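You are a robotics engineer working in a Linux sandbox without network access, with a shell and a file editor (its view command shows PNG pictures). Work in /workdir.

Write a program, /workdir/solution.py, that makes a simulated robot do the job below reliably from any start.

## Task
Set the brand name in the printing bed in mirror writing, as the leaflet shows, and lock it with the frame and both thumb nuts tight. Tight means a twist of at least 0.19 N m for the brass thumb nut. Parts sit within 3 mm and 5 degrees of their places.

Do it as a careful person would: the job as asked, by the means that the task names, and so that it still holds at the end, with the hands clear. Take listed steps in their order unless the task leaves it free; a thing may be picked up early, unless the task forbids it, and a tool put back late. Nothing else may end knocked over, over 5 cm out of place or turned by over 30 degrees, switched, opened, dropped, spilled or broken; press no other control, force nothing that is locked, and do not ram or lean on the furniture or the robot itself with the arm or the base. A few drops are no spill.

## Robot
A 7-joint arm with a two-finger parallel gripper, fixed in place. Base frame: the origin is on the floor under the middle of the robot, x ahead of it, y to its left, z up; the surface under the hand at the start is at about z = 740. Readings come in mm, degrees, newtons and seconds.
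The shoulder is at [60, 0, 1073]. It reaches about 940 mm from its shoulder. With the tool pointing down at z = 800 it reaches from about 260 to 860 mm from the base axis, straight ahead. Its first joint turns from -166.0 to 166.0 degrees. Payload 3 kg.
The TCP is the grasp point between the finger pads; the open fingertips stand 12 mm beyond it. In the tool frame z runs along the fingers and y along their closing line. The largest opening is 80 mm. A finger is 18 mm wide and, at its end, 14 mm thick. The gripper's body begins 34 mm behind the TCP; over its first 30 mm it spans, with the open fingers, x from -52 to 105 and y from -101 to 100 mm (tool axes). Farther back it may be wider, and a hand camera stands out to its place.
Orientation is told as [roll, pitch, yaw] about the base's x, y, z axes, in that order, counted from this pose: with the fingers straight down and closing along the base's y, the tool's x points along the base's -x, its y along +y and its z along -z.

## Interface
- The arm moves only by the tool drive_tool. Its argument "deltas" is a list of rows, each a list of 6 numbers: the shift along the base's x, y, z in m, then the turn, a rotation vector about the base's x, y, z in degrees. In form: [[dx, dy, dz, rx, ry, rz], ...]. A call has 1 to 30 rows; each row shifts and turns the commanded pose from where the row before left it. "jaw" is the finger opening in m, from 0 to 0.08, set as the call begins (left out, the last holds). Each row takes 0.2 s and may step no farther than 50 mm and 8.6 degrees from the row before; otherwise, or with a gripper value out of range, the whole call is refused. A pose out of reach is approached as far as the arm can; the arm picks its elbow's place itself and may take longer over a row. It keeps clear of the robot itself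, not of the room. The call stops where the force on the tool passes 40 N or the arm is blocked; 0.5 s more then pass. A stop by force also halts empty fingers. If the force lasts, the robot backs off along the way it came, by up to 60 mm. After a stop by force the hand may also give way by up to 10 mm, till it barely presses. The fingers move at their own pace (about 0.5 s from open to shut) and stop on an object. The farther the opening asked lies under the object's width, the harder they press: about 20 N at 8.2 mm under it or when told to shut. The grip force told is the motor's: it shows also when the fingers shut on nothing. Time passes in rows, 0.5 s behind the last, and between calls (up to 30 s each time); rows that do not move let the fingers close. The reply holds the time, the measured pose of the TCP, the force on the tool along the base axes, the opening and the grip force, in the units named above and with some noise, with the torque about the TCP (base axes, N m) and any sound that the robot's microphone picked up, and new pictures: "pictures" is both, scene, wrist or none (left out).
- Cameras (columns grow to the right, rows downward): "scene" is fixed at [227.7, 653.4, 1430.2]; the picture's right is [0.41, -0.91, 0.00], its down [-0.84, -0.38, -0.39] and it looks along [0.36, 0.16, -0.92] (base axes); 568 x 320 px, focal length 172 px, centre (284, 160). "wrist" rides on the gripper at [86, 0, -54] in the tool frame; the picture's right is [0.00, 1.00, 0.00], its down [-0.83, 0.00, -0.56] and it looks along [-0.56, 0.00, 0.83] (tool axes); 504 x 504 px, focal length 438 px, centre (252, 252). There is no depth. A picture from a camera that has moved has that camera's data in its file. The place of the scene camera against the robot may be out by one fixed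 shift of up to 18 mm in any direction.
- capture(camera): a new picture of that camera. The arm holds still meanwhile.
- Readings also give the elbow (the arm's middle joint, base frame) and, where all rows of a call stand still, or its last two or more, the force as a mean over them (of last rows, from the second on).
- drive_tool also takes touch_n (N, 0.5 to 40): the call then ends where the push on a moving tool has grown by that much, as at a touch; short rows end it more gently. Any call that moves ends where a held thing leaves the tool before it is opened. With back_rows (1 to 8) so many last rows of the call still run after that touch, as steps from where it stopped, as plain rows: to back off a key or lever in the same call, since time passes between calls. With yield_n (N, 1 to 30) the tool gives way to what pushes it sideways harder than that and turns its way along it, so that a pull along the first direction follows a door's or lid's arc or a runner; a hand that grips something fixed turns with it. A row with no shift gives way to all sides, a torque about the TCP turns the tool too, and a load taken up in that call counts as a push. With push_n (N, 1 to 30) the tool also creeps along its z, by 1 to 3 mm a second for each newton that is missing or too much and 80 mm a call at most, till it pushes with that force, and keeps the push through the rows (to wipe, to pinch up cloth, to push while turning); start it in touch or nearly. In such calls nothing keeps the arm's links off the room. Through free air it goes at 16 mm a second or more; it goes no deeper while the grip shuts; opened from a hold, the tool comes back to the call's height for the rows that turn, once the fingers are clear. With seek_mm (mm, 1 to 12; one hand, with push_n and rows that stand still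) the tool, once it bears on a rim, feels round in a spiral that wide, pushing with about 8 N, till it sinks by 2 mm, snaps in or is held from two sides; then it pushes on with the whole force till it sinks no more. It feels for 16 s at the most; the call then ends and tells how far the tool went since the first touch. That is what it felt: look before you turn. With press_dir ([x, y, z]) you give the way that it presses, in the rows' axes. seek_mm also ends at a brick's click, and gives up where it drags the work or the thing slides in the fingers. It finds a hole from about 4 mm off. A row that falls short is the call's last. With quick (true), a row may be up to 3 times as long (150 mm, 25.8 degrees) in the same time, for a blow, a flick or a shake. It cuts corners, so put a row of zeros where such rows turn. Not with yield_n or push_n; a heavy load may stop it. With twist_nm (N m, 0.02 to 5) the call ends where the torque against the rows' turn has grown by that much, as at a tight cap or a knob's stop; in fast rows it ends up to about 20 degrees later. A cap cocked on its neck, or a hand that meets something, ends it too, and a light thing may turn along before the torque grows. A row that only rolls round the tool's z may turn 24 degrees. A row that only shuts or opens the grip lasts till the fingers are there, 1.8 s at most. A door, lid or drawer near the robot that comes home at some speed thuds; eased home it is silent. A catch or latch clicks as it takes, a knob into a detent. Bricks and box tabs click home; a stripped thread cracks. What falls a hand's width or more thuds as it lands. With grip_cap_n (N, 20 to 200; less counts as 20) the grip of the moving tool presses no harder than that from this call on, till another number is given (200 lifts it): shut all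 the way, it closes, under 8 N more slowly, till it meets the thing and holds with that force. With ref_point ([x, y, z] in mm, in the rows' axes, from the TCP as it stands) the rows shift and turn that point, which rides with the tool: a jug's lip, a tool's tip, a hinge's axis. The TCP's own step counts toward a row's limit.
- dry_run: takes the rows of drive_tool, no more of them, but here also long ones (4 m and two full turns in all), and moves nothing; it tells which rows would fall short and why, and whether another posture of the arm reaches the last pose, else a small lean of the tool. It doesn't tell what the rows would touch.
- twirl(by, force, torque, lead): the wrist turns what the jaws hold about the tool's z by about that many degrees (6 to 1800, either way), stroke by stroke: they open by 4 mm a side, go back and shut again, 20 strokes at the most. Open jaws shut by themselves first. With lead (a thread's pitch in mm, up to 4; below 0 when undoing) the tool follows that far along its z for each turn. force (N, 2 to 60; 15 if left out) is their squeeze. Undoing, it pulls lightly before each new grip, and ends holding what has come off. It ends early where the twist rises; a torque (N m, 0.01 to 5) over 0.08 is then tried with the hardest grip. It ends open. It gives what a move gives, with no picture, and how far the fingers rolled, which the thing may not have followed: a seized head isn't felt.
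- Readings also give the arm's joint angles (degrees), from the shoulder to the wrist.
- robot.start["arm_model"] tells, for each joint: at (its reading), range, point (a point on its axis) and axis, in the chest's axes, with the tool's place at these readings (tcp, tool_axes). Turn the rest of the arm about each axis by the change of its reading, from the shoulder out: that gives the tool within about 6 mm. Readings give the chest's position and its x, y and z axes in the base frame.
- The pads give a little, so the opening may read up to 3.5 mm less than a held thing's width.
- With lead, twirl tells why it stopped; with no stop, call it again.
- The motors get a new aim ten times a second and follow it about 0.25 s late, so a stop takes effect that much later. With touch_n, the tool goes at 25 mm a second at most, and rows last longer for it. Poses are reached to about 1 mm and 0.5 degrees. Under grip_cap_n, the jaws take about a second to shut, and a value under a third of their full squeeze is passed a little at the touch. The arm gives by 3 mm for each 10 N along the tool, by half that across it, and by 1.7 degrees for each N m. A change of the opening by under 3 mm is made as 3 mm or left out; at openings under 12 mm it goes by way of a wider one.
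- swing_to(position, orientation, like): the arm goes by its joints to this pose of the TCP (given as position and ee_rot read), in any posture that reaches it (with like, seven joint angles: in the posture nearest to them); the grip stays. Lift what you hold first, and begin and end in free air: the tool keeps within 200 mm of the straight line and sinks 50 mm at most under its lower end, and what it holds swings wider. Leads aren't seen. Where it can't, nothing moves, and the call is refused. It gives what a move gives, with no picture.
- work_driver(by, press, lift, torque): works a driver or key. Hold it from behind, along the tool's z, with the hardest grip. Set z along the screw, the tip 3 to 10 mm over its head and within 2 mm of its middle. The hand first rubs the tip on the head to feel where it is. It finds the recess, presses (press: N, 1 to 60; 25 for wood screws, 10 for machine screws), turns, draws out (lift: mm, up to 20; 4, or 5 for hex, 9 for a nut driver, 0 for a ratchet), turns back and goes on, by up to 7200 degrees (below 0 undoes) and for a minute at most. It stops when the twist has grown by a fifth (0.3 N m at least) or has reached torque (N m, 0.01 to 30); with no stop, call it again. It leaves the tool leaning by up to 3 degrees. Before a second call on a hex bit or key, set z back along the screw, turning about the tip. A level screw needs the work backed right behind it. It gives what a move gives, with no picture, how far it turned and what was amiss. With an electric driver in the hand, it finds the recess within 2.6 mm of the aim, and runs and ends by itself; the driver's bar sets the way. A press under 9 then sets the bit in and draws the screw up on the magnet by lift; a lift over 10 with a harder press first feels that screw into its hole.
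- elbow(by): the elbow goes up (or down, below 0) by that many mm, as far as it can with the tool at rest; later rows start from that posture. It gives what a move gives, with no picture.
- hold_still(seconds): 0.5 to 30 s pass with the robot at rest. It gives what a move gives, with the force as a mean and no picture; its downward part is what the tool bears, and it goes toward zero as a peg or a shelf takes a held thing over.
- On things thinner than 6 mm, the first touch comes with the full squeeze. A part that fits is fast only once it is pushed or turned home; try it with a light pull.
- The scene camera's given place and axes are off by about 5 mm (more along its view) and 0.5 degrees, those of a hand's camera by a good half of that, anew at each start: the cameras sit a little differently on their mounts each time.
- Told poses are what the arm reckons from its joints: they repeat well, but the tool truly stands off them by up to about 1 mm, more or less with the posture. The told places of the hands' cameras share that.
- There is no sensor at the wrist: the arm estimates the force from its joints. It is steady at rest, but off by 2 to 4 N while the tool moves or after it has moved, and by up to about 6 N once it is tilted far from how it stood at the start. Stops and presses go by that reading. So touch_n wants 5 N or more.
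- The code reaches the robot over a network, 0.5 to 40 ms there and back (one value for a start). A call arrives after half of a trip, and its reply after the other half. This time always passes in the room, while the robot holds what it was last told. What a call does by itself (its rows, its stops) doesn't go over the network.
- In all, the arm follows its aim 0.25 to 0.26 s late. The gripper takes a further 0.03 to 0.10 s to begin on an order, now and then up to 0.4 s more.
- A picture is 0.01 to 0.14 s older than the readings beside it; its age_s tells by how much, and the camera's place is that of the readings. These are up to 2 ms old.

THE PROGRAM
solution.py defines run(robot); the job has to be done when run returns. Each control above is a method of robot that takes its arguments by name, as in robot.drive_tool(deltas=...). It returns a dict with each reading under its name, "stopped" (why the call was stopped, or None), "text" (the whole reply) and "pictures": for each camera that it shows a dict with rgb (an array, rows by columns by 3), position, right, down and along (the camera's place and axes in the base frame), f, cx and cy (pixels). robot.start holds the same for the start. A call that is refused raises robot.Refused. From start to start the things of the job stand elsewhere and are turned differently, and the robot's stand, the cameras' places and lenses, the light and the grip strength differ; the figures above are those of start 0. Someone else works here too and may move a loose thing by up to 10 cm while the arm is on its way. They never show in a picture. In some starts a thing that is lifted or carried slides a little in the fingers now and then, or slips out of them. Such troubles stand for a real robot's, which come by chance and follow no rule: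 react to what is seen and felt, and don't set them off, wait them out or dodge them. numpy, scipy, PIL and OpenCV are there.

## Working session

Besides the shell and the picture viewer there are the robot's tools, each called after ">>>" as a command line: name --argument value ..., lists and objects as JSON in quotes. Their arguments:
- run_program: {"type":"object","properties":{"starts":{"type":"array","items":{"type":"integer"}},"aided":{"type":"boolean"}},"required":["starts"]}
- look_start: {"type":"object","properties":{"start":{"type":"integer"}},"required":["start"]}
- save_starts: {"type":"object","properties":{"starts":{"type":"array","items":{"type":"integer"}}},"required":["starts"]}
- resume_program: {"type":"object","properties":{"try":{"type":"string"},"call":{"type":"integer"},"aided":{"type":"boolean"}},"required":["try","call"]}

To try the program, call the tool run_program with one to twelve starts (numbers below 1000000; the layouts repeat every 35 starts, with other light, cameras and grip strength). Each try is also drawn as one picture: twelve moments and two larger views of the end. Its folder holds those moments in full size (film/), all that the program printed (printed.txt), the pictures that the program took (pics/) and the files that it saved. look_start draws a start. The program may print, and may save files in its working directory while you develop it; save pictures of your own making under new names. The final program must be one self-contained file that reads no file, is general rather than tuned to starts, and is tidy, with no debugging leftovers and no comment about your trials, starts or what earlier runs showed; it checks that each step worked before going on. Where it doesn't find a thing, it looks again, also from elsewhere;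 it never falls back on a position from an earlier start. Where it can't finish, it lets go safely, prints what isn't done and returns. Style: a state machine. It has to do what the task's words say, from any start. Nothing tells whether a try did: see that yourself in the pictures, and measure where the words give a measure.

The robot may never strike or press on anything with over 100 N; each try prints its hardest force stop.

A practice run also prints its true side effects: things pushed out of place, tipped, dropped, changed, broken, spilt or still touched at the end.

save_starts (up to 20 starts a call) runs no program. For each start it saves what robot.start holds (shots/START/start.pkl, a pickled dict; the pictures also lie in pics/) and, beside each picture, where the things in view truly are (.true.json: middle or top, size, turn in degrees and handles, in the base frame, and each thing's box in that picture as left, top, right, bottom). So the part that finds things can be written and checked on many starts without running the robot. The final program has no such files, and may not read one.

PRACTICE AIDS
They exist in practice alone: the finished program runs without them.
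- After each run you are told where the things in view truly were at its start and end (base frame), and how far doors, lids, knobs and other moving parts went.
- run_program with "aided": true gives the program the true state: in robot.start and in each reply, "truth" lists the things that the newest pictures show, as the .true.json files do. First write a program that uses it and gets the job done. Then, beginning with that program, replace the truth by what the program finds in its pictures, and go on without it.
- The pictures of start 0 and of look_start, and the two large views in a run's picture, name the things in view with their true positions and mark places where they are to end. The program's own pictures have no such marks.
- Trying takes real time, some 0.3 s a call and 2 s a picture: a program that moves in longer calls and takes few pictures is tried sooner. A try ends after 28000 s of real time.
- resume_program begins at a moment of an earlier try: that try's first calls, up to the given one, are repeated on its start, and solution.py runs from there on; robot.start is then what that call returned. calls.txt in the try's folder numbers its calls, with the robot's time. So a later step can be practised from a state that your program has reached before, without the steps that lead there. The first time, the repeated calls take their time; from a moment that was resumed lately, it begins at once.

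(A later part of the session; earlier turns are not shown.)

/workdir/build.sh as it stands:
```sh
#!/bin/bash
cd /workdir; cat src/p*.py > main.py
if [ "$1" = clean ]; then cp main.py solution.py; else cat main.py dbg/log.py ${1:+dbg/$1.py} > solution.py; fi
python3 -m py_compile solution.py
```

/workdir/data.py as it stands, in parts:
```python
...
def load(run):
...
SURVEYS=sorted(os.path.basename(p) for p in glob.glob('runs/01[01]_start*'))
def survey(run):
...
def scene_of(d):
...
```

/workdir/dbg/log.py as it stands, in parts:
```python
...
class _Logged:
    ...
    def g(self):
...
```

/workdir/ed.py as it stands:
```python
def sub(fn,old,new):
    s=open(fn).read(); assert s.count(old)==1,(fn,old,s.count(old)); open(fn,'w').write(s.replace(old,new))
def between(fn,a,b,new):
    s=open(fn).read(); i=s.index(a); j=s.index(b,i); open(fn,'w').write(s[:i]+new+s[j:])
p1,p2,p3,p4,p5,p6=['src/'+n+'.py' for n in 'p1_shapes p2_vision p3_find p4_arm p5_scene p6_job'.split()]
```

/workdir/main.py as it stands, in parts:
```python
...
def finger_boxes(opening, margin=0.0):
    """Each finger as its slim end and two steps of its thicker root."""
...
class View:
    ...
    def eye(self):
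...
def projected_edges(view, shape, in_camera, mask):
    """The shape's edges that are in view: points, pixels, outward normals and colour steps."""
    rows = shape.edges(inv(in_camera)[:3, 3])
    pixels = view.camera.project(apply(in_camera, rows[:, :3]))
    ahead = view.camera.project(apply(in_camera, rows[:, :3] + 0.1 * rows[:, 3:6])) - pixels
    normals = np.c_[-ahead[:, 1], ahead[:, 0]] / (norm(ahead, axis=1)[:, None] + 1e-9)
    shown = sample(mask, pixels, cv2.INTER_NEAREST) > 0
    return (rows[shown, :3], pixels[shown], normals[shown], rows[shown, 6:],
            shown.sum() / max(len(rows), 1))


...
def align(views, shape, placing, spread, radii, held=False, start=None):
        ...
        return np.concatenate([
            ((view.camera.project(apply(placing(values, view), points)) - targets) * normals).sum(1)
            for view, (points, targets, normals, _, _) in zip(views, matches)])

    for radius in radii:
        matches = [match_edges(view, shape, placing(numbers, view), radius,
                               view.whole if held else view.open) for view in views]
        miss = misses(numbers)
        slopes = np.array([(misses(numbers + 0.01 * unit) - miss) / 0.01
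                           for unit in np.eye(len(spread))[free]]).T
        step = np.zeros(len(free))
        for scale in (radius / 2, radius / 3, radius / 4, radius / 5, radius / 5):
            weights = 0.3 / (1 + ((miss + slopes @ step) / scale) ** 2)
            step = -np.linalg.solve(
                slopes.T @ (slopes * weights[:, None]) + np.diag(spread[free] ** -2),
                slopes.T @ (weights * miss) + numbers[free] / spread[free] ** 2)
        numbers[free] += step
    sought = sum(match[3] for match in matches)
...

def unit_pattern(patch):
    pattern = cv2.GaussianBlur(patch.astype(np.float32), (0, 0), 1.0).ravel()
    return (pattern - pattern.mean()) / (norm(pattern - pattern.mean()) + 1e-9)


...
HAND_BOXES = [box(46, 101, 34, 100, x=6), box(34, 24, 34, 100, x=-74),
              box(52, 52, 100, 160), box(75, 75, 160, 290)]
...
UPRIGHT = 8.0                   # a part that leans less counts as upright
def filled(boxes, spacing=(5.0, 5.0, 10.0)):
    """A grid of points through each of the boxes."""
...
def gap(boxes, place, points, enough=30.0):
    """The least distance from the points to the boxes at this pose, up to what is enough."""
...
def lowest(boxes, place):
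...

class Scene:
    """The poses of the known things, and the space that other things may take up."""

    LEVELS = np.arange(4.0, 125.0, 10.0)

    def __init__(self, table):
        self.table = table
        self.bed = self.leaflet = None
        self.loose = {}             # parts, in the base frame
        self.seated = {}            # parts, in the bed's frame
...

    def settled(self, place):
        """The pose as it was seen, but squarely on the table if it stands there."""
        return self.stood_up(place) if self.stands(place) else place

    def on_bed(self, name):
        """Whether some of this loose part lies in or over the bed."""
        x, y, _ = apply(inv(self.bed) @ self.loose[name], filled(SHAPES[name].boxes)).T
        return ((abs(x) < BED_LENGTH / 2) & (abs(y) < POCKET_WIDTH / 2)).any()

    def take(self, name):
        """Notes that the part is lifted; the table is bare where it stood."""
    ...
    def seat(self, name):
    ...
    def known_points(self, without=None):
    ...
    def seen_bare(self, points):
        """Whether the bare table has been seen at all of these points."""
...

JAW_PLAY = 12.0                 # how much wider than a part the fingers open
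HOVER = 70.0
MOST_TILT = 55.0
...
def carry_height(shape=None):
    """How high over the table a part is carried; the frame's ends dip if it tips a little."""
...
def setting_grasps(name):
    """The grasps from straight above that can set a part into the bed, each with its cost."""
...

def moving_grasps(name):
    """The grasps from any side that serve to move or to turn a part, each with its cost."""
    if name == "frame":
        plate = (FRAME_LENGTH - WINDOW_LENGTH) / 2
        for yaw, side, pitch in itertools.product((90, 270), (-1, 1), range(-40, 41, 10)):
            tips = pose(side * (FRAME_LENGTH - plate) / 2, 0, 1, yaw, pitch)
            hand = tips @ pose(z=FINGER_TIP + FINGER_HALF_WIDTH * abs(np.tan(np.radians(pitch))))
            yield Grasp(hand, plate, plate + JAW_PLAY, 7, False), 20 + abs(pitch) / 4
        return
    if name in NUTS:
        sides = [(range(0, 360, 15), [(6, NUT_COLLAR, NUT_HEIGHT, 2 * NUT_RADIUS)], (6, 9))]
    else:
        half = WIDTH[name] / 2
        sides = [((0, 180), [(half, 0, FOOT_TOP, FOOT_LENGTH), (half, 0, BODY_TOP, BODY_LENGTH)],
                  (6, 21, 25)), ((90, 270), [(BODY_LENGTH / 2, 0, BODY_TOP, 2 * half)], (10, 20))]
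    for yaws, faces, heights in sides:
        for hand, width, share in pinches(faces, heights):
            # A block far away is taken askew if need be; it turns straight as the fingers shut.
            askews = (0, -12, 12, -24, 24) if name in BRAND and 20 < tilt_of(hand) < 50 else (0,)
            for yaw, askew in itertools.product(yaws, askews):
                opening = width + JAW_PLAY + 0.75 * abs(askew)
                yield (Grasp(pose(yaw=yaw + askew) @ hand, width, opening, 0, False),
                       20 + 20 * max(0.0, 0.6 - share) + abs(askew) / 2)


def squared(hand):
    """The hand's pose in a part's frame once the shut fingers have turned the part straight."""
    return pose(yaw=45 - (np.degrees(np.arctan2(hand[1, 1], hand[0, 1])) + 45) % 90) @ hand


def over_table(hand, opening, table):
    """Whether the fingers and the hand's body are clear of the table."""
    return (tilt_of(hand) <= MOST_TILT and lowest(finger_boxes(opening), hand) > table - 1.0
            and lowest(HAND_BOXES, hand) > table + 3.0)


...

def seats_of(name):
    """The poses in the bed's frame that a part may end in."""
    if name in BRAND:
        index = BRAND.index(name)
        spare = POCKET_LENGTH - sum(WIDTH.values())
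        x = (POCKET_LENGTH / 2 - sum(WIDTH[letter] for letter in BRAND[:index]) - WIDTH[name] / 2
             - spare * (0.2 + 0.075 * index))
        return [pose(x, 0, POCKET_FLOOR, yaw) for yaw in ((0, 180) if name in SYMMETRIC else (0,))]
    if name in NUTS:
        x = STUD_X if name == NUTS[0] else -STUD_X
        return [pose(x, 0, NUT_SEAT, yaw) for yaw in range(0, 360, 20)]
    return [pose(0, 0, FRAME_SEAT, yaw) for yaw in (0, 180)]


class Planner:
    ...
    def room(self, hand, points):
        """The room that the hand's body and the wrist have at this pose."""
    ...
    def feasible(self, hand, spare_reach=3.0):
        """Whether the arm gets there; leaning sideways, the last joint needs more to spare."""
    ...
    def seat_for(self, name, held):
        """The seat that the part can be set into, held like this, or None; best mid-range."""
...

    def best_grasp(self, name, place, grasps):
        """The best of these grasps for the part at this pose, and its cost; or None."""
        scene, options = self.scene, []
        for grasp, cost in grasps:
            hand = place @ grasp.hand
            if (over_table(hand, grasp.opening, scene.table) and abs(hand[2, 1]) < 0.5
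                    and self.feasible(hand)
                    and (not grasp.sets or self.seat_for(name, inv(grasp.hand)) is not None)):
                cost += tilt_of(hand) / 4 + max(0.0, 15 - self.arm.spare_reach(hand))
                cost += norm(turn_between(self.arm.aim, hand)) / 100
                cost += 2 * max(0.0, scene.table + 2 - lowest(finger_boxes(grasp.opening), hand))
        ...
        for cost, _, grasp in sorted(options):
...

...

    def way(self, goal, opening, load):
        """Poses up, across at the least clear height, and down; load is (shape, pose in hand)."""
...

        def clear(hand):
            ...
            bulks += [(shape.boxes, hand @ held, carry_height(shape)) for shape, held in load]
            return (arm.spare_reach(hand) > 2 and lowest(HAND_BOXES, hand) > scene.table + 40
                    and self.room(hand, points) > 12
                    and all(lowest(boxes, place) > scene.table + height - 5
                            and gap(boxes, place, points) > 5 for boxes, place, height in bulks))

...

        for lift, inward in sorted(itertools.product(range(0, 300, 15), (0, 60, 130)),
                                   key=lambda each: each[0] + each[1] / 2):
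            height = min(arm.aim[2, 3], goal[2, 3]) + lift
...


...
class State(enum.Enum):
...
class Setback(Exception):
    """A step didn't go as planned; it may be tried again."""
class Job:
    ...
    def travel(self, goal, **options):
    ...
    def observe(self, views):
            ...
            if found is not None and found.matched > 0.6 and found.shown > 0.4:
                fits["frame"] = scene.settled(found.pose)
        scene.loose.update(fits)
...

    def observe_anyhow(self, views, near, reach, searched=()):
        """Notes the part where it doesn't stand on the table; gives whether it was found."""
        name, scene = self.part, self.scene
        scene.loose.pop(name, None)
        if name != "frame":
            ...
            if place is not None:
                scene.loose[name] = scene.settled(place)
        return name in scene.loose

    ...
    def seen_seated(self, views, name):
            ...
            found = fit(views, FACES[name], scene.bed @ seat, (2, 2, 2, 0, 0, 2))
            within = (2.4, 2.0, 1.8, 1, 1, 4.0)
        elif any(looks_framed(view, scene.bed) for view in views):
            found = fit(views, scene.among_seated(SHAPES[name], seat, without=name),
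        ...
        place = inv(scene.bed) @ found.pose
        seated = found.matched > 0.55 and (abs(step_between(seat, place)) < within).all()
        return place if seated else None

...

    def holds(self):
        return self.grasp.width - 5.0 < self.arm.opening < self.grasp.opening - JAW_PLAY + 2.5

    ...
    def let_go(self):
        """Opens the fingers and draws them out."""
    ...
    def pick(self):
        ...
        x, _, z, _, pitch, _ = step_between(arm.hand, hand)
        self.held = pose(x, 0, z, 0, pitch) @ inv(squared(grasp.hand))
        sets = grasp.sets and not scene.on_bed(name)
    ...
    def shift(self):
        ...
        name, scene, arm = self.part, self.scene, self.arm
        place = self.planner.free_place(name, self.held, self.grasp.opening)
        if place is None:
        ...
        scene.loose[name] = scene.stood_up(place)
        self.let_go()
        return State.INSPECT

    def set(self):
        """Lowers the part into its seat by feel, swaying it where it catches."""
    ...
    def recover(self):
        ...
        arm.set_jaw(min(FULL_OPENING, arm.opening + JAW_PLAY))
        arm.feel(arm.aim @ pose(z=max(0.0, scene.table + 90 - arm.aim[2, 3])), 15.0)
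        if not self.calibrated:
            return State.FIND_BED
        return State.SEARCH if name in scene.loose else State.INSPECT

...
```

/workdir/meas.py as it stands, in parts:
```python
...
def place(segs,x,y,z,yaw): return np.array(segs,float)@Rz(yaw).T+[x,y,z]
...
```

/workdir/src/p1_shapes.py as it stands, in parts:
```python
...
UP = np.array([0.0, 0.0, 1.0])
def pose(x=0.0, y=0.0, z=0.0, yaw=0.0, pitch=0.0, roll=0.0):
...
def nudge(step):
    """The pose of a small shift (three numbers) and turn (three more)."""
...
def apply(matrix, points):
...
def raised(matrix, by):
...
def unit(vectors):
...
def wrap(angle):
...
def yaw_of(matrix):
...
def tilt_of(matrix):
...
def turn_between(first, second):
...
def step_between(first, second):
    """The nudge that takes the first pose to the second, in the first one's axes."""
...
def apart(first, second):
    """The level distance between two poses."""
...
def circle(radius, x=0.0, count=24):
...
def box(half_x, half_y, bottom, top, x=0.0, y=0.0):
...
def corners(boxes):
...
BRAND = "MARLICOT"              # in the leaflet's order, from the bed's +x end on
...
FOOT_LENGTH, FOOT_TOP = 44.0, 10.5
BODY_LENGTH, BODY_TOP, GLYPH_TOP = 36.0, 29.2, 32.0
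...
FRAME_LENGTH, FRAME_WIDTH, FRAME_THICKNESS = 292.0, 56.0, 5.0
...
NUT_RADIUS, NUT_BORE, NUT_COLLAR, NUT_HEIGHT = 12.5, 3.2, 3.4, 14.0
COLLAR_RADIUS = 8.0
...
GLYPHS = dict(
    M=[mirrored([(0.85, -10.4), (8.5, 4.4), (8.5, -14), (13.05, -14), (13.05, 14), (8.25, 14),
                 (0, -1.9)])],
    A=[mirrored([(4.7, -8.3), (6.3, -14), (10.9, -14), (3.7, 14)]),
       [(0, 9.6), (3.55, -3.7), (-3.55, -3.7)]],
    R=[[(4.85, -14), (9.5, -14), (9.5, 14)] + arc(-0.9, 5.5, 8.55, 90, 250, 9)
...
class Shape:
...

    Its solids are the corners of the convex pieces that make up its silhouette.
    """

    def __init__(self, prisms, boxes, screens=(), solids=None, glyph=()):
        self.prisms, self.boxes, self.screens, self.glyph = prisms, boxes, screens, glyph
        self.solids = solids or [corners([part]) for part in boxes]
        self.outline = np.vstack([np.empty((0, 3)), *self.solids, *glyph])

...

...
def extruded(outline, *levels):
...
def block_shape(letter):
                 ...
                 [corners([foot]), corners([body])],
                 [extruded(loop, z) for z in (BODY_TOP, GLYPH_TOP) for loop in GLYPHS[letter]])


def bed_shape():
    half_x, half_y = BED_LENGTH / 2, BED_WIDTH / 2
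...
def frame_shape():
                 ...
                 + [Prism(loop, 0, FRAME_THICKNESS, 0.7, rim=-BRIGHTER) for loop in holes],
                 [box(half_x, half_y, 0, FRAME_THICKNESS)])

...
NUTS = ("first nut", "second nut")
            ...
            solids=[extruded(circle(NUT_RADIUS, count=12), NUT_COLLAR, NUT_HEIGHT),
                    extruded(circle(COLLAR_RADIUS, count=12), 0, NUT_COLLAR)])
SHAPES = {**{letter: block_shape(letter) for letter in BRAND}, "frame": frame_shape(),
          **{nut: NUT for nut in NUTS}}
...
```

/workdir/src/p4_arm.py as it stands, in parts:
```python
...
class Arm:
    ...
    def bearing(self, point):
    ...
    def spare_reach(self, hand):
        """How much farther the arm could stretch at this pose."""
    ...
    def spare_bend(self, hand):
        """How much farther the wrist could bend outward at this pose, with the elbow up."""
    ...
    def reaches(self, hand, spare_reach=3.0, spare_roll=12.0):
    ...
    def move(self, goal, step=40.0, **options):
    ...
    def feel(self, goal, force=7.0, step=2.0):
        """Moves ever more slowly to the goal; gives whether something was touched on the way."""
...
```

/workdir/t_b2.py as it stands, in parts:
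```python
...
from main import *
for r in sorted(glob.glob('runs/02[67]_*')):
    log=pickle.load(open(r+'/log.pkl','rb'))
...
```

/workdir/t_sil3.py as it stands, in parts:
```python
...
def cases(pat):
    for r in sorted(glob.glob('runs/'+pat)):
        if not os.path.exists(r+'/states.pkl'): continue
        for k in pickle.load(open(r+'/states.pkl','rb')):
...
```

```bash
cd /workdir && cat > e2.py <<'EOF'
from ed import *
sub(p5,'''class Scene:
''','''def rests(name):
    """The directions in a part that may point up as it lies on the table, each with its cost."""
    sideways = []
    if name in BRAND:
        slope = (FOOT_LENGTH - BODY_LENGTH) / 2 / (BODY_TOP - FOOT_TOP)
        sideways = [(1, 0, 0), (-1, 0, 0), (0, 1, -slope), (0, -1, -slope)]
    elif name in NUTS:
        sideways = [(x, y, 0) for x, y in circle(1.0)]
    return [(UP, 0.0), *((unit(np.array(up)), 45.0) for up in sideways), (-UP, 90.0)]


def laid(name, place, up, level):
    """The part's pose on this level once it has turned so that this direction of it points up."""
    shape, direction = SHAPES[name], place[:3, :3] @ up
    axis = unit(np.cross(direction, UP) + [1e-9, 0, 0])
    turned = nudge([0, 0, 0, *(axis * np.degrees(np.arccos(np.clip(direction[2], -1, 1))))]) @ place
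    turned[:3, 3] += apply(place, shape.balance) - apply(turned, shape.balance)
    return raised(turned, level - apply(turned, shape.outline)[:, 2].min())


class Scene:
''')
between(p5,'''    def settled(self, place):''','''    def on_bed(''','''    def settled(self, name, place):
        """The part's pose as it was seen, but squarely on the table if it lies there."""
        up = max((up for up, _ in rests(name)), key=lambda up: up @ place[2, :3])
        square = laid(name, place, up, self.table)
        near = norm(turn_between(place, square)) < UPRIGHT and abs(square - place)[2, 3] < 2.5
        return square if near else place

''')
sub(p5,'''def moving_grasps(name):''','''def moving_grasps(name, upright):''')
sub(p5,'''            askews = (0, -12, 12, -24, 24) if name in BRAND and 20 < tilt_of(hand) < 50 else (0,)
            for yaw, askew in itertools.product(yaws, askews):''','''            loosely = upright and name in BRAND and 20 < tilt_of(hand) < 50
            for yaw, askew in itertools.product(yaws, (0, -12, 12, -24, 24) if loosely else (0,)):''')
between(p5,'''def over_table(''','''def seats_of(''','''def over_table(hand, opening, ups, levels):
    """Whether the hand is clear of a table, for one or several upward directions and levels."""
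    fingers, body = ((apply(hand, corners(boxes)) @ ups.T).min(0)
                     for boxes in (finger_boxes(opening), HAND_BOXES))
    return ((ups @ hand[:3, 2] >= np.cos(np.radians(MOST_TILT)))
            & (fingers > levels - 1.0) & (body > levels + 3.0))


def landing(name, hand, opening):
    """How to let go of a part so that it comes to lie as near to upright as the hand allows."""
    shape, leans = SHAPES[name], np.arange(0.0, 70.0, 2.0)
    best = Landing(200.0, hand[:3, 2], UP)
    for rest, cost in rests(name):
        if cost < best.cost and rest @ hand[:3, 2] > -0.5:
            across = unit(np.cross(np.cross(rest, hand[:3, 2] + [1e-6, 2e-6, 3e-6]), rest))
            ups = np.c_[np.cos(np.radians(leans)), np.sin(np.radians(leans))] @ [rest, across]
            levels = (shape.outline @ ups.T).min(0)
            falls_back = np.logical_and.accumulate(np.diff(ups @ shape.balance - levels) > 0)
            usable = np.flatnonzero(over_table(hand, opening, ups, levels)[:-3] & falls_back[2:])
            if len(usable) and cost + max(0.0, leans[usable[0]] - 6) < best.cost:
                best = Landing(cost + max(0.0, leans[usable[0]] - 6), ups[usable[0]], rest)
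    return best


''')
sub(p5,'''
JAW_PLAY = 12.0 ''','''
# The directions in a part that point up as it is let go, and once it has come to rest.
Landing = namedtuple("Landing", "cost release rest")

JAW_PLAY = 12.0 ''')
between(p5,'''    def best_grasp(''','''    def way(''','''    def grasps(self, name, place):
        """The grasps that the table allows for a part that lies like this, each with its cost."""
        table, upright = self.scene.table, name == "frame" or tilt_of(place) < UPRIGHT
        for grasp, cost in [*moving_grasps(name, upright), *(setting_grasps(name) if upright else ())]:
            hand = place @ grasp.hand
            if (abs(hand[2, 1]) < 0.5 and over_table(hand, grasp.opening, UP, table)
                    and (not grasp.sets or self.seat_for(name, inv(grasp.hand)) is not None)):
                cost += 2 * max(0.0, table + 2 - lowest(finger_boxes(grasp.opening), hand))
                if not grasp.sets:
                    cost += landing(name, squared(name, grasp.hand), grasp.opening).cost
                yield grasp, cost + tilt_of(hand) / 4

    def best_grasp(self, name, place, grasps):
        """The best of these grasps for the part at this pose, and its cost; or None."""
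        scene, options = self.scene, []
        for grasp, cost in grasps:
            hand = place @ grasp.hand
            if self.feasible(hand):
                cost += max(0.0, 15 - self.arm.spare_reach(hand))
                cost += norm(turn_between(self.arm.aim, hand)) / 100
                options.append((cost, len(options), grasp))
        best, least, known = None, 250.0, scene.known_points(without=name)
        for cost, _, grasp in sorted(options):
            hands = [place @ grasp.hand @ pose(z=back) for back in (0, HOVER / 2)]
            for points, weight in ((known, 1.0), (scene.clutter, 0.4)):
                if cost < least:
                    body = min(self.room(hand, points) for hand in hands)
                    fingers = min(gap(finger_boxes(grasp.opening), hand, points) for hand in hands)
                    cost += weight * (300 * max(0.0, 1 - body / 10) ** 2
                                      + 60 * max(0.0, 1 - fingers / 4) ** 2)
            if cost < least:
                best, least = grasp, cost
        return best, least

    def free_place(self, name, held, opening):
        """Where to let go of the held part so that it can be taken afresh from the bare table.

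        Gives its pose as it is let go and its pose at rest, or None.
        """
        scene, shape, now = self.scene, SHAPES[name], self.arm.aim @ held
        points = np.vstack([scene.known_points(without=name), scene.clutter])
        area = cv2.convexHull(scene.area.astype(np.float32))
        _, release, rest = landing(name, inv(held), opening)
        release = laid(name, np.eye(4), release, 0.0)
        rest = laid(name, release, rest, 0.0)
        grasps = list(self.grasps(name, raised(rest, scene.table)))
        least = min((cost for _, cost in grasps), default=0.0)
        spots = [scene.bed @ pose(x, y, 0, yaw) for x in range(-400, 401, 20)
                 for y in range(-240, 241, 20) for yaw in range(0, 360, 20)]
        spots.sort(key=lambda spot: apart(spot, now) + norm(turn_between(now, spot @ release)) / 2)
        low, high = (end(apply(release, shape.outline), 0) for end in (np.min, np.max))
        middle = np.clip(corners([np.array([low, high])]), -50, 50)
        for margin, slack in ((25.0, 10), (12.0, 10), (4.0, 10), (4.0, 60)):
            ground = filled([[(*low[:2] - margin, 0), (*high[:2] + margin, 0)]])
            good = [(grasp, cost) for grasp, cost in grasps if cost < least + slack]
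            for spot in spots:
                hand = spot @ release @ inv(held)
                if (scene.seen_bare(apply(spot, ground))
                        and all(cv2.pointPolygonTest(area, point, False) >= 0
                                for point in apply(spot, middle)[:, :2])
                        and self.feasible(hand, 10) and self.arm.spare_bend(hand) > 20
                        and self.arm.reaches(raised(spot, 25), 30, -90)
                        and gap(shape.boxes, spot @ release, points) > margin
                        and all(self.room(hand @ pose(z=back), points) > 10 for back in (0, HOVER))
                        and gap(finger_boxes(opening), hand, points) > 8
                        and self.best_grasp(name, spot @ rest, good)[1] < least + slack):
                    return spot @ release, spot @ rest
        return None

''')
between(p5,'''def squared(hand):''','''def over_table(''','''def squared(name, hand):
    """The hand's pose in a part's frame once the shut fingers have turned the part straight."""
    askew = (np.degrees(np.arctan2(hand[1, 1], hand[0, 1])) + 45) % 90 - 45
    return pose(yaw=-askew) @ hand if name in BRAND else hand


''')
sub(p5,'''            return (arm.spare_reach(hand) > 2 and lowest(HAND_BOXES, hand) > scene.table + 40
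                    and self.room(hand, points) > 12
''','''            return (arm.spare_reach(hand) > 2 and arm.spare_bend(hand) > 3
                    and lowest(HAND_BOXES, hand) > scene.table + 40 and self.room(hand, points) > 12
''')
sub(p5,'''        for lift, inward in sorted(itertools.product(range(0, 300, 15), (0, 60, 130)),
                                   key=lambda each: each[0] + each[1] / 2):''','''        for lift, inward in sorted(itertools.product(range(0, 300, 15), (0, 60, 130, -120)),
                                   key=lambda each: each[0] + abs(each[1]) / 2):''')
# shapes
sub(p1,'''    Its solids are the corners of the convex pieces that make up its silhouette.
    """

    def __init__(self, prisms, boxes, screens=(), solids=None, glyph=()):
        self.prisms, self.boxes, self.screens, self.glyph = prisms, boxes, screens, glyph
''','''    Its solids are the corners of the convex pieces that make up its silhouette, and its balance
    is its centre of mass.
    """

    def __init__(self, prisms, boxes, screens=(), solids=None, glyph=(), balance=0.0):
        self.prisms, self.boxes, self.screens, self.glyph = prisms, boxes, screens, glyph
        self.balance = balance * UP
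''')
sub(p1,'''for loop in GLYPHS[letter]])


def bed_shape''','''for loop in GLYPHS[letter]],
                 balance=14.0)


def bed_shape''')
sub(p1,'''                    extruded(circle(COLLAR_RADIUS, count=12), 0, NUT_COLLAR)])''','''                    extruded(circle(COLLAR_RADIUS, count=12), 0, NUT_COLLAR)],
            balance=8.2)''')
sub(p1,'''                 [box(half_x, half_y, 0, FRAME_THICKNESS)])''','''                 [box(half_x, half_y, 0, FRAME_THICKNESS)], balance=FRAME_THICKNESS / 2)''')
# job
sub(p6,'''fits["frame"] = scene.settled(found.pose)''','''fits["frame"] = scene.settled("frame", found.pose)''')
sub(p6,'''scene.loose[name] = scene.settled(place)''','''scene.loose[name] = scene.settled(name, place)''')
between(p6,'''        name, scene = self.part, self.scene
        grasps = list(moving_grasps(name))''','''    def holds(''','''        name, place = self.part, self.scene.loose[self.part]
        self.grasp, cost = self.planner.best_grasp(name, place, self.planner.grasps(name, place))
        return cost

''')
sub(p6,'''inv(squared(grasp.hand))''','''inv(squared(name, grasp.hand))''')
between(p6,'''        place = self.planner.free_place(''','''        self.let_go()
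        return State.INSPECT

    def set(''','''        places = self.planner.free_place(name, self.held, self.grasp.opening)
        if places is None:
            raise Setback(f"there is no free place for the part '{name}'")
        hand = places[0] @ inv(self.held)
        self.planner.tried.append(hand)
        self.travel(raised(hand, carry_height(SHAPES[name])))
        arm.feel(raised(hand, -6), 7.0)
        if arm.empty:
            raise Setback(f"the part '{name}' was lost on the way")
        scene.loose[name] = places[1]
''')
sub(p6,'''scene.table + 90 - arm.aim[2, 3])), 15.0)
''','''scene.table + 90 - arm.aim[2, 3])), 15.0)
        if arm.spare_bend(arm.aim) < 15:
            arm.move(pose(*arm.aim[:3, 3], yaw_of(arm.aim)))
''')
sub(p6,'''            within = (2.4, 2.0, 1.8, 1, 1, 4.0)
''','''            within = (2.4, 2.0, 2.4, 1, 1, 4.0)
''')
sub(p6,'''        seated = found.matched > 0.55 and (abs(step_between(seat, place)) < within).all()
        return place if seated else None''','''        place[2, 3] = max(place[2, 3], seat[2, 3] - 1.0)    # nothing can sit deeper than its seat
        seated = found.matched > 0.55 and (abs(step_between(seat, place)) < within).all()
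        return place if seated else None''')
sub(p3,'''unit_pattern''','''unit_pattern''') if 0 else None
sub(p2,'''for unit in np.eye(len(spread))[free]]).T''','''for change in np.eye(len(spread))[free]]).T''')
sub(p2,'''numbers + 0.01 * unit)''','''numbers + 0.01 * change)''')
sub(p2,'''    normals = np.c_[-ahead[:, 1], ahead[:, 0]] / (norm(ahead, axis=1)[:, None] + 1e-9)''','''    normals = unit(np.c_[-ahead[:, 1], ahead[:, 0]])''')
sub(p3,'''    return (pattern - pattern.mean()) / (norm(pattern - pattern.mean()) + 1e-9)''','''    return unit(pattern - pattern.mean())''')
EOF
python3 e2.py && ./build.sh && cat > t_plan.py <<'EOF'
from data import *
import time,sys
def desc(g):
    r=Rotation.from_matrix(g.hand[:3,:3]).as_euler('xyz',degrees=True)
    return f"{'SET' if g.sets else 'shift'} w{g.width:.0f} o{g.opening:.0f} xyz{g.hand[0,3]:.0f},{g.hand[1,3]:.0f},{g.hand[2,3]:.0f} rpy{r[0]:.0f},{r[1]:.0f},{r[2]:.0f}"
if __name__=='__main__':
  for run in [r for r in SURVEYS if len(sys.argv)<2 or r.split('start')[1] in sys.argv[1:]]:
    d=survey(run); sc=scene_of(d); pl=Planner(d['arm'],sc); out=[]; t0=time.time()
    for n in [*BRAND,'frame',*NUTS]:
        P=sc.loose[n]; g,c=pl.best_grasp(n,P,pl.grasps(n,P))
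        if not g: out.append(f'{n}:NONE')
        elif c>8 or not g.sets:
                o=f'{n}:{c:.0f} {desc(g)}'
                if not g.sets:
                    d['arm'].aim=raised(P@g.hand,60); t=time.time()
                    F=pl.free_place(n,inv(squared(n,g.hand)),g.opening)
                    o+=' -> '+('NOWHERE' if F is None else f'{apart(F[0],P):.0f}mm {wrap(yaw_of(F[0])-yaw_of(P)):.0f}deg tilt{tilt_of(F[0]):.0f}')+f' {time.time()-t:.1f}s'
                out.append(o)
        sc.take(n); sc.seat(n)
    print(run[4:],f'{time.time()-t0:.0f}s',' | '.join(out),flush=True)
EOF
OMP_NUM_THREADS=1 python3 t_plan.py 2>&1 | grep -v -i gimbal
```

```text
start0 8s T:38 shift w21 o42 xyz1,6,30 rpy0,-30,-102 -> 85mm -39deg tilt0 1.4s | frame:13 SET w56 o68 xyz28,-0,13 rpy0,0,180
start27 9s T:29 shift w36 o48 xyz3,0,27 rpy0,30,0 -> 167mm -17deg tilt0 1.4s | frame:150 shift w54 o66 xyz-119,5,15 rpy0,20,90 -> 253mm -10deg tilt0 1.3s
start18 7s C:22 shift w22 o34 xyz-0,-2,27 rpy0,-8,90 -> 103mm 0deg tilt0 1.4s
start19 10s R:20 shift w23 o35 xyz0,0,17 rpy0,0,-90 -> 88mm 42deg tilt0 1.5s | C:20 shift w22 o34 xyz0,0,17 rpy0,0,-90 -> 75mm 23deg tilt0 1.4s | frame:26 shift w54 o66 xyz119,-5,15 rpy0,-20,90 -> 345mm -24deg tilt0 1.4s
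start21 8s T:20 shift w21 o33 xyz0,0,22 rpy0,0,-90 -> 89mm -6deg tilt0 1.6s
start25 8s T:28 shift w21 o33 xyz-0,-6,20 rpy0,30,-90 -> 90mm -25deg tilt0 1.4s
start26 10s R:20 shift w23 o35 xyz0,0,17 rpy0,0,-90 -> 89mm -27deg tilt0 1.4s | I:21 shift w13 o25 xyz0,0,17 rpy0,0,-90 -> 63mm 0deg tilt0 1.3s | frame:21 shift w54 o66 xyz119,0,13 rpy0,0,90 -> 263mm 7deg tilt0 1.2s
start30 7s A:12 SET w36 o48 xyz0,0,27 rpy0,0,180 | frame:25 shift w54 o66 xyz119,2,14 rpy-0,10,90 -> 391mm 1deg tilt0 1.6s
start32 12s A:10 SET w36 o48 xyz0,0,27 rpy0,0,180 | I:20 shift w13 o25 xyz0,0,22 rpy0,0,-90 -> 59mm -5deg tilt0 1.3s | T:32 shift w21 o33 xyz0,0,27 rpy0,0,90 -> 65mm -5deg tilt0 1.4s | frame:21 shift w54 o66 xyz119,0,13 rpy0,0,90 -> 309mm 1deg tilt0 1.9s | first nut:41 shift w25 o37 xyz-2,-7,16 rpy0,38,-105 -> 112mm -65deg tilt0 1.6s
start33 13s A:21 shift w26 o38 xyz0,0,17 rpy0,0,-90 -> 72mm -4deg tilt0 1.4s | R:20 shift w36 o48 xyz0,0,24 rpy0,0,0 -> 94mm -26deg tilt0 1.4s | C:26 shift w22 o34 xyz0,4,26 rpy0,-15,-90 -> 74mm 16deg tilt0 1.4s | frame:25 shift w54 o66 xyz119,-2,14 rpy0,-10,90 -> 215mm -60deg tilt0 1.2s | second nut:27 shift w25 o37 xyz1,0,16 rpy0,8,15 -> 77mm -5deg tilt0 1.6s
start34 10s A:70 shift w36 o66 xyz-5,-2,31 rpy-0,-30,24 -> 82mm -4deg tilt0 1.4s
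start4 13s A:20 shift w26 o38 xyz0,0,17 rpy0,0,-90 -> 74mm 30deg tilt0 1.4s | R:20 shift w23 o35 xyz0,0,17 rpy0,0,-90 -> 76mm 38deg tilt0 1.4s | C:26 shift w36 o48 xyz3,-0,27 rpy0,-22,180 -> 66mm -5deg tilt0 1.4s | frame:28 shift w54 o66 xyz-119,-5,15 rpy0,-20,90 -> 256mm 81deg tilt0 1.3s | second nut:27 shift w25 o37 xyz-1,-1,16 rpy0,-7,45 -> 62mm -5deg tilt0 1.5s
start6 9s A:27 shift w26 o38 xyz0,5,21 rpy0,-22,-90 -> 79mm 31deg tilt0 1.4s | frame:35 shift w54 o66 xyz-119,-5,15 rpy0,20,-90 -> 202mm 147deg tilt0 1.4s
start9 9s M:23 shift w36 o48 xyz1,-0,28 rpy0,-7,180 -> 170mm -41deg tilt0 1.4s | R:16 SET w36 o48 xyz-0,0,27 rpy0,0,0 | frame:25 shift w54 o66 xyz-119,-2,14 rpy0,-10,90 -> 354mm 55deg tilt0 1.6s
```

```bash
cd /workdir && cat > t_right.py <<'EOF'
from t_plan import *
import multiprocessing as mp, warnings; warnings.simplefilter('ignore')
def one(run):
    d=survey(run); rng=np.random.default_rng(int(run.split('start')[1])); outs=[]
    for n in ('I','M','L',NUTS[0]):
      for up,_ in ([r for r in rests(n)[1:] if n in BRAND] or [rests(n)[1],rests(n)[-1]]):
        if n in 'ML' and rng.random()<0.6: continue
        sc=scene_of(d) if not outs else sc; pl=Planner(d['arm'],sc); keep=dict(sc.loose)
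        pts=sc.known_points(without=n)
        for _ in range(200):
            P=laid(n,sc.bed@pose(rng.uniform(-200,200),rng.uniform(-130,130),0,rng.uniform(0,360)),up,sc.table)
            if gap(SHAPES[n].boxes,P,pts)>10: break
        o=f'{run[4:]} {n[:5]} up{np.round(up,1)} r{norm(P[:2,3]):.0f}: '; t=time.time()
        for step in range(6):
            sc.loose[n]=P; d['arm'].aim=pose(*P[:2,3],900,d['arm'].bearing(P[:3,3]))
            g,c=pl.best_grasp(n,P,pl.grasps(n,P))
            if not g: o+=' NO GRASP'; break
            if g.sets: o+=' SET'; break
            H=P@g.hand; w=pl.way(H@pose(z=HOVER),g.opening,[]); held=inv(squared(n,g.hand)); del sc.loose[n]
            d['arm'].aim=raised(H,57); F=pl.free_place(n,held,g.opening)
            if F is None: o+=' NOWHERE'; break
            w2=pl.way(raised(F[0]@inv(held),55),g.width,[(SHAPES[n],held)])
            o+=f' [c{c:.0f} t{tilt_of(H):.0f}{"" if w else " NOWAY"} -> t{tilt_of(F[0]@inv(held)):.0f} lean{norm(turn_between(*F)):.0f} rest{tilt_of(F[1]):.0f}{"" if w2 else " NOWAY2"}]'; P=F[1]
        outs.append(o+f' {time.time()-t:.0f}s'); sc.loose=keep
    return '\n'.join(outs)
with mp.Pool(2) as p:
    for o in p.imap(one,[r for r in SURVEYS if r.split('start')[1] in sys.argv[1:]]): print(o,flush=True)
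EOF
OMP_NUM_THREADS=1 timeout 570 python3 t_right.py 0 25 18 32 2>&1
```

```text
start0 I up[1. 0. 0.] r475:  [c66 t0 -> t0 lean0 rest90] NOWHERE 8s
start0 I up[-1.  0.  0.] r676:  [c68 t0 -> t0 lean0 rest90] NOWHERE 8s
start0 I up[ 0.   1.  -0.2] r729:  NOWHERE 7s
start0 I up[ 0.  -1.  -0.2] r526:  NOWHERE 6s
start0 I up[-0. -0. -1.] r548:  NOWHERE 7s
start0 M up[ 0.   1.  -0.2] r724:  NOWHERE 5s
start0 M up[-0. -0. -1.] r721:  NOWHERE 5s
start0 L up[1. 0. 0.] r732:  [c68 t0 -> t0 lean0 rest90] NOWHERE 7s
start0 L up[ 0.   1.  -0.2] r681:  NOWHERE 6s
start0 L up[-0. -0. -1.] r731:  NOWHERE 6s
start0 first up[1. 0. 0.] r729:  [c65 t0 -> t46 lean44 rest0] SET 4s
start0 first up[-0. -0. -1.] r741:  [c121 t0 -> t0 lean0 rest180] [c96 t23 -> t48 lean20 rest90] [c55 t15 -> t45 lean30 rest0] SET 13s
start18 I up[1. 0. 0.] r871:  NO GRASP 0s
start18 I up[-1.  0.  0.] r784:  [c130 t0 -> t0 lean0 rest90] [c41 t23 -> t54 lean14 rest0] SET 4s
start18 I up[ 0.   1.  -0.2] r811:  [c83 t3 -> t3 lean0 rest102] [c48 t20 -> t55 lean28 rest0] SET 5s
start18 I up[ 0.  -1.  -0.2] r604:  [c62 t27 -> t37 lean38 rest0] SET 2s
start18 I up[-0. -0. -1.] r610:  [c72 t15 -> t55 lean8 rest102] [c48 t20 -> t55 lean28 rest0] SET 6s
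start18 M up[ 0.   1.  -0.2] r636:  [c48 t20 -> t55 lean28 rest0] SET 3s
start18 L up[-1.  0.  0.] r856:  NOWHERE 6s
start18 L up[ 0.   1.  -0.2] r772:  [c58 t12 -> t54 lean36 rest0] [c21 t0 -> t0 lean0 rest0] SET 8s
start18 L up[ 0.  -1.  -0.2] r697:  [c47 t20 -> t55 lean28 rest0] SET 3s
start18 L up[-0. -0. -1.] r579:  [c71 t22 -> t51 lean4 rest102] [c48 t20 -> t55 lean28 rest0] SET 5s
start18 first up[1. 0. 0.] r847:  NO GRASP 0s
start18 first up[-0. -0. -1.] r813:  [c127 t7 -> t8 lean0 rest180] [c96 t23 -> t48 lean20 rest90] [c50 t22 -> t44 lean24 rest0] SET 10s
start25 I up[1. 0. 0.] r456:  [c41 t22 -> t54 lean14 rest0] SET 2s
start25 I up[-1.  0.  0.] r595:  [c66 t22 -> t54 lean14 rest0] SET 3s
start25 I up[ 0.   1.  -0.2] r393:  [c53 t12 -> t54 lean36 rest0] SET 3s
start25 I up[ 0.  -1.  -0.2] r405:  [c49 t20 -> t55 lean28 rest0] SET 3s
start25 I up[-0. -0. -1.] r507:  [c84 t7 -> t54 lean16 rest102] [c47 t20 -> t55 lean28 rest0] SET 5s
start25 M up[1. 0. 0.] r645:  [c71 t7 -> t55 lean28 rest0] SET 3s
start25 M up[ 0.  -1.  -0.2] r607:  [c66 t5 -> t54 lean44 rest0] SET 3s
start25 L up[1. 0. 0.] r693:  [c54 t7 -> t55 lean28 rest0] SET 3s
start25 L up[-1.  0.  0.] r390:  [c47 t7 -> t55 lean28 rest0] SET 3s
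start25 L up[-0. -0. -1.] r516:  [c71 t22 -> t51 lean4 rest102] [c48 t20 -> t55 lean28 rest0] SET 6s
start25 first up[1. 0. 0.] r684:  [c64 t0 -> t46 lean44 rest0] SET 3s
start25 first up[-0. -0. -1.] r512:  [c96 t22 -> t48 lean20 rest90] [c56 t15 -> t45 lean30 rest0] SET 7s
start32 I up[1. 0. 0.] r651:  [c67 t0 -> t0 lean0 rest90] [c41 t23 -> t54 lean14 rest0] SET 4s
start32 I up[-1.  0.  0.] r767:  [c67 t0 -> t0 lean0 rest90] [c41 t23 -> t54 lean14 rest0] SET 4s
start32 I up[ 0.   1.  -0.2] r629:  [c48 t20 -> t55 lean28 rest0] SET 2s
start32 I up[ 0.  -1.  -0.2] r717:  [c59 t5 -> t54 lean44 rest0] SET 3s
start32 I up[-0. -0. -1.] r647:  [c72 t23 -> t53 lean2 rest102] [c48 t20 -> t55 lean28 rest0] SET 4s
start32 M up[1. 0. 0.] r768:  [c41 t15 -> t53 lean22 rest0] SET 3s
start32 M up[-1.  0.  0.] r615:  [c44 t15 -> t53 lean22 rest0] SET 2s
start32 M up[ 0.   1.  -0.2] r779:  [c53 t12 -> t54 lean36 rest0] SET 3s
start32 M up[ 0.  -1.  -0.2] r627:  [c44 t27 -> t53 lean22 rest0] SET 3s
start32 L up[-1.  0.  0.] r763:  [c47 t7 -> t55 lean28 rest0] SET 4s
start32 L up[ 0.  -1.  -0.2] r789:  [c43 t27 -> t53 lean22 rest0] SET 3s
start32 first up[1. 0. 0.] r634:  [c54 t15 -> t45 lean30 rest0] SET 3s
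start32 first up[-0. -0. -1.] r592:  [c96 t23 -> t48 lean20 rest90] [c55 t15 -> t45 lean30 rest0] SET 6s
```

```bash
cd /workdir && cat > t_why.py <<'EOF'
from t_plan import *
import warnings; warnings.simplefilter('ignore')
run=[r for r in SURVEYS if r.split('start')[1]==sys.argv[1]][0]
d=survey(run); sc=scene_of(d); pl=Planner(d['arm'],sc); n='L'
P=laid(n,sc.bed@pose(0,100,0,30),rests(n)[3][0],sc.table); del sc.loose[n]
G=sorted(pl.grasps(n,P),key=lambda g:g[1]); g=G[0][0]; held=inv(g.hand); opening=g.opening; shape=SHAPES[n]
points=np.vstack([sc.known_points(without=n),sc.clutter]); area=cv2.convexHull(sc.area.astype(np.float32))
_,release,rest=landing(n,inv(held),opening); release=laid(n,np.eye(4),release,0.); rest=laid(n,release,rest,0.)
grasps=[x for x in pl.grasps(n,raised(rest,sc.table)) if x[1]<10]
low,high=(e(apply(release,shape.outline),0) for e in (np.min,np.max)); middle=np.clip(corners([np.array([low,high])]),-50,50); margin=4
ground=filled([[(*low[:2]-margin,0),(*high[:2]+margin,0)]])
img=np.zeros((800,1200,3),np.uint8); px=lambda p:(int(600+p[0]),int(400-p[1]))
C=Counter(); cols=[(60,60,60),(0,0,160),(0,160,160),(160,0,0),(160,0,160),(0,120,0),(255,255,0),(255,255,255),(0,255,0)]
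for x in range(-400,401,20):
  for y in range(-240,241,20):
    best=0
    for yaw in range(0,360,20):
        spot=sc.bed@pose(x,y,0,yaw); hand=spot@release@inv(held)
        T=[lambda:sc.seen_bare(apply(spot,ground)),lambda:all(cv2.pointPolygonTest(area,p,False)>=0 for p in apply(spot,middle)[:,:2]),lambda:pl.feasible(hand,10) and pl.arm.spare_bend(hand)>20,lambda:pl.arm.reaches(raised(spot,25),30,-90),lambda:gap(shape.boxes,spot@release,points)>margin,
           lambda:all(pl.room(hand@pose(z=b),points)>10 for b in (0,HOVER)),lambda:gap(finger_boxes(opening),hand,points)>8,lambda:pl.best_grasp(n,spot@rest,grasps)[1]<10]
        k=next((i for i,t in enumerate(T) if not t()),8); C[k]+=1; best=max(best,k)
    cv2.circle(img,px((x,y)),7,cols[best],-1)
for p in apply(inv(sc.bed),points): cv2.circle(img,px(p),1,(200,200,200),-1)
cv2.circle(img,px(np.clip(apply(inv(sc.bed),pl.arm.shoulder),-390,390)),10,(0,0,255),2)
print(sorted(C.items()),apply(inv(sc.bed),pl.arm.shoulder)); cv2.imwrite('v/a.png',img)
EOF
OMP_NUM_THREADS=1 python3 t_why.py 0
```

```text
[(0, 12748), (1, 4245), (2, 1099), (3, 8), (4, 1), (5, 349)] [ 143.27993124 -566.18812024  332.6       ]
```

View /workdir/v/a.png

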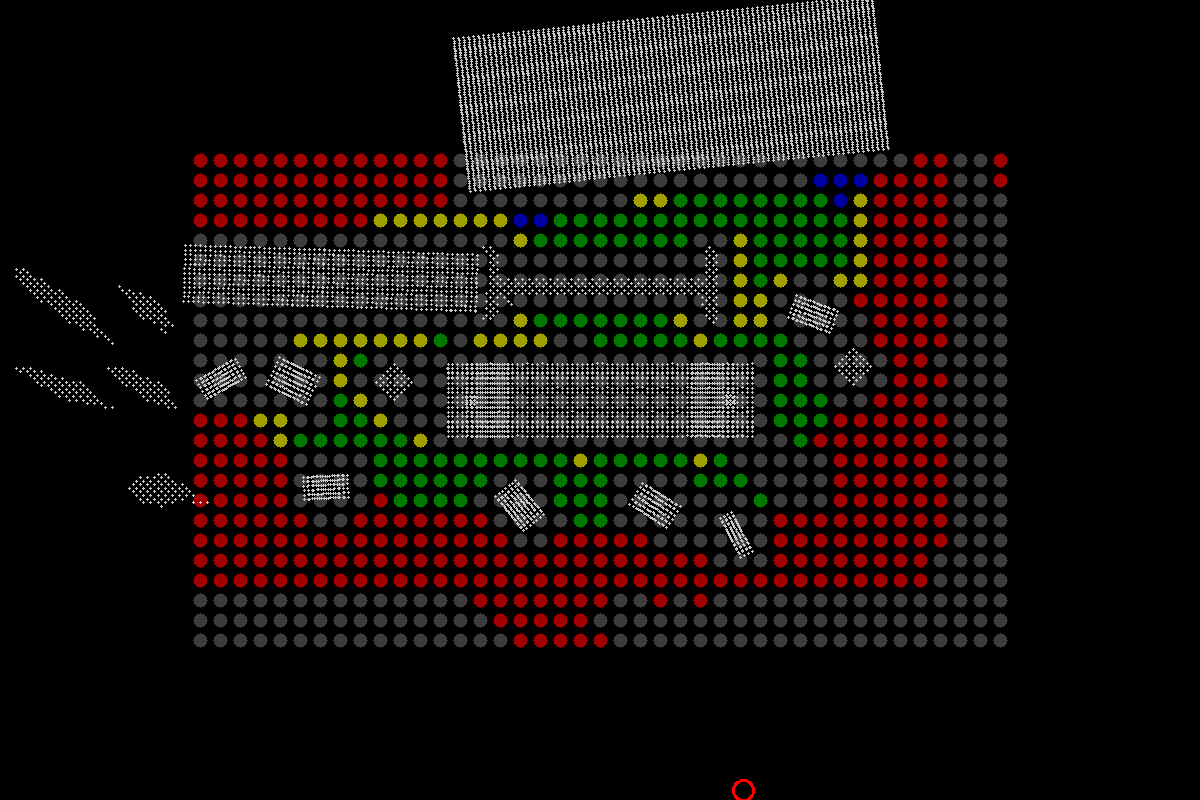

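```bash
cd /workdir && cat > t_bare.py <<'EOF'
from t_sil3 import *
import warnings; warnings.simplefilter('ignore')
tiles=[]
for r in sorted(glob.glob('runs/02[67]_*'))[:24]:
    run=r[5:]; S=pickle.load(open(r+'/states.pkl','rb')); k=[k for k in S if k[1]=='locate'][0]
    import zlib
    _,_,sv,_,_,av,v,_=pickle.loads(S[k]); votes=np.frombuffer(zlib.decompress(v[2]),np.int8).reshape(v[1])[0]/2.
    img=np.zeros(votes.shape+(3,),np.uint8); img[votes<-50]=(0,140,0); img[votes>1.2]=(0,0,255); img[(votes<0)&(votes>=-50)]=(90,90,90)
    hull=cv2.convexHull(np.int32((sv['area']-v[0][:2])/5)); cv2.polylines(img,[hull],True,(255,255,255),1)
    cv2.circle(img,tuple(np.int32((av['shoulder'][:2]-v[0][:2])/5).tolist()),4,(255,255,0),-1)
    img=img[::-1].copy(); cv2.putText(img,run,(3,12),0,.4,(255,255,255)); tiles.append(img)
cv2.imwrite('v/a.png',np.vstack([np.hstack(tiles[i:i+6]) for i in range(0,24,6)]))
EOF
python3 t_bare.py
```

```text
(no output)
```

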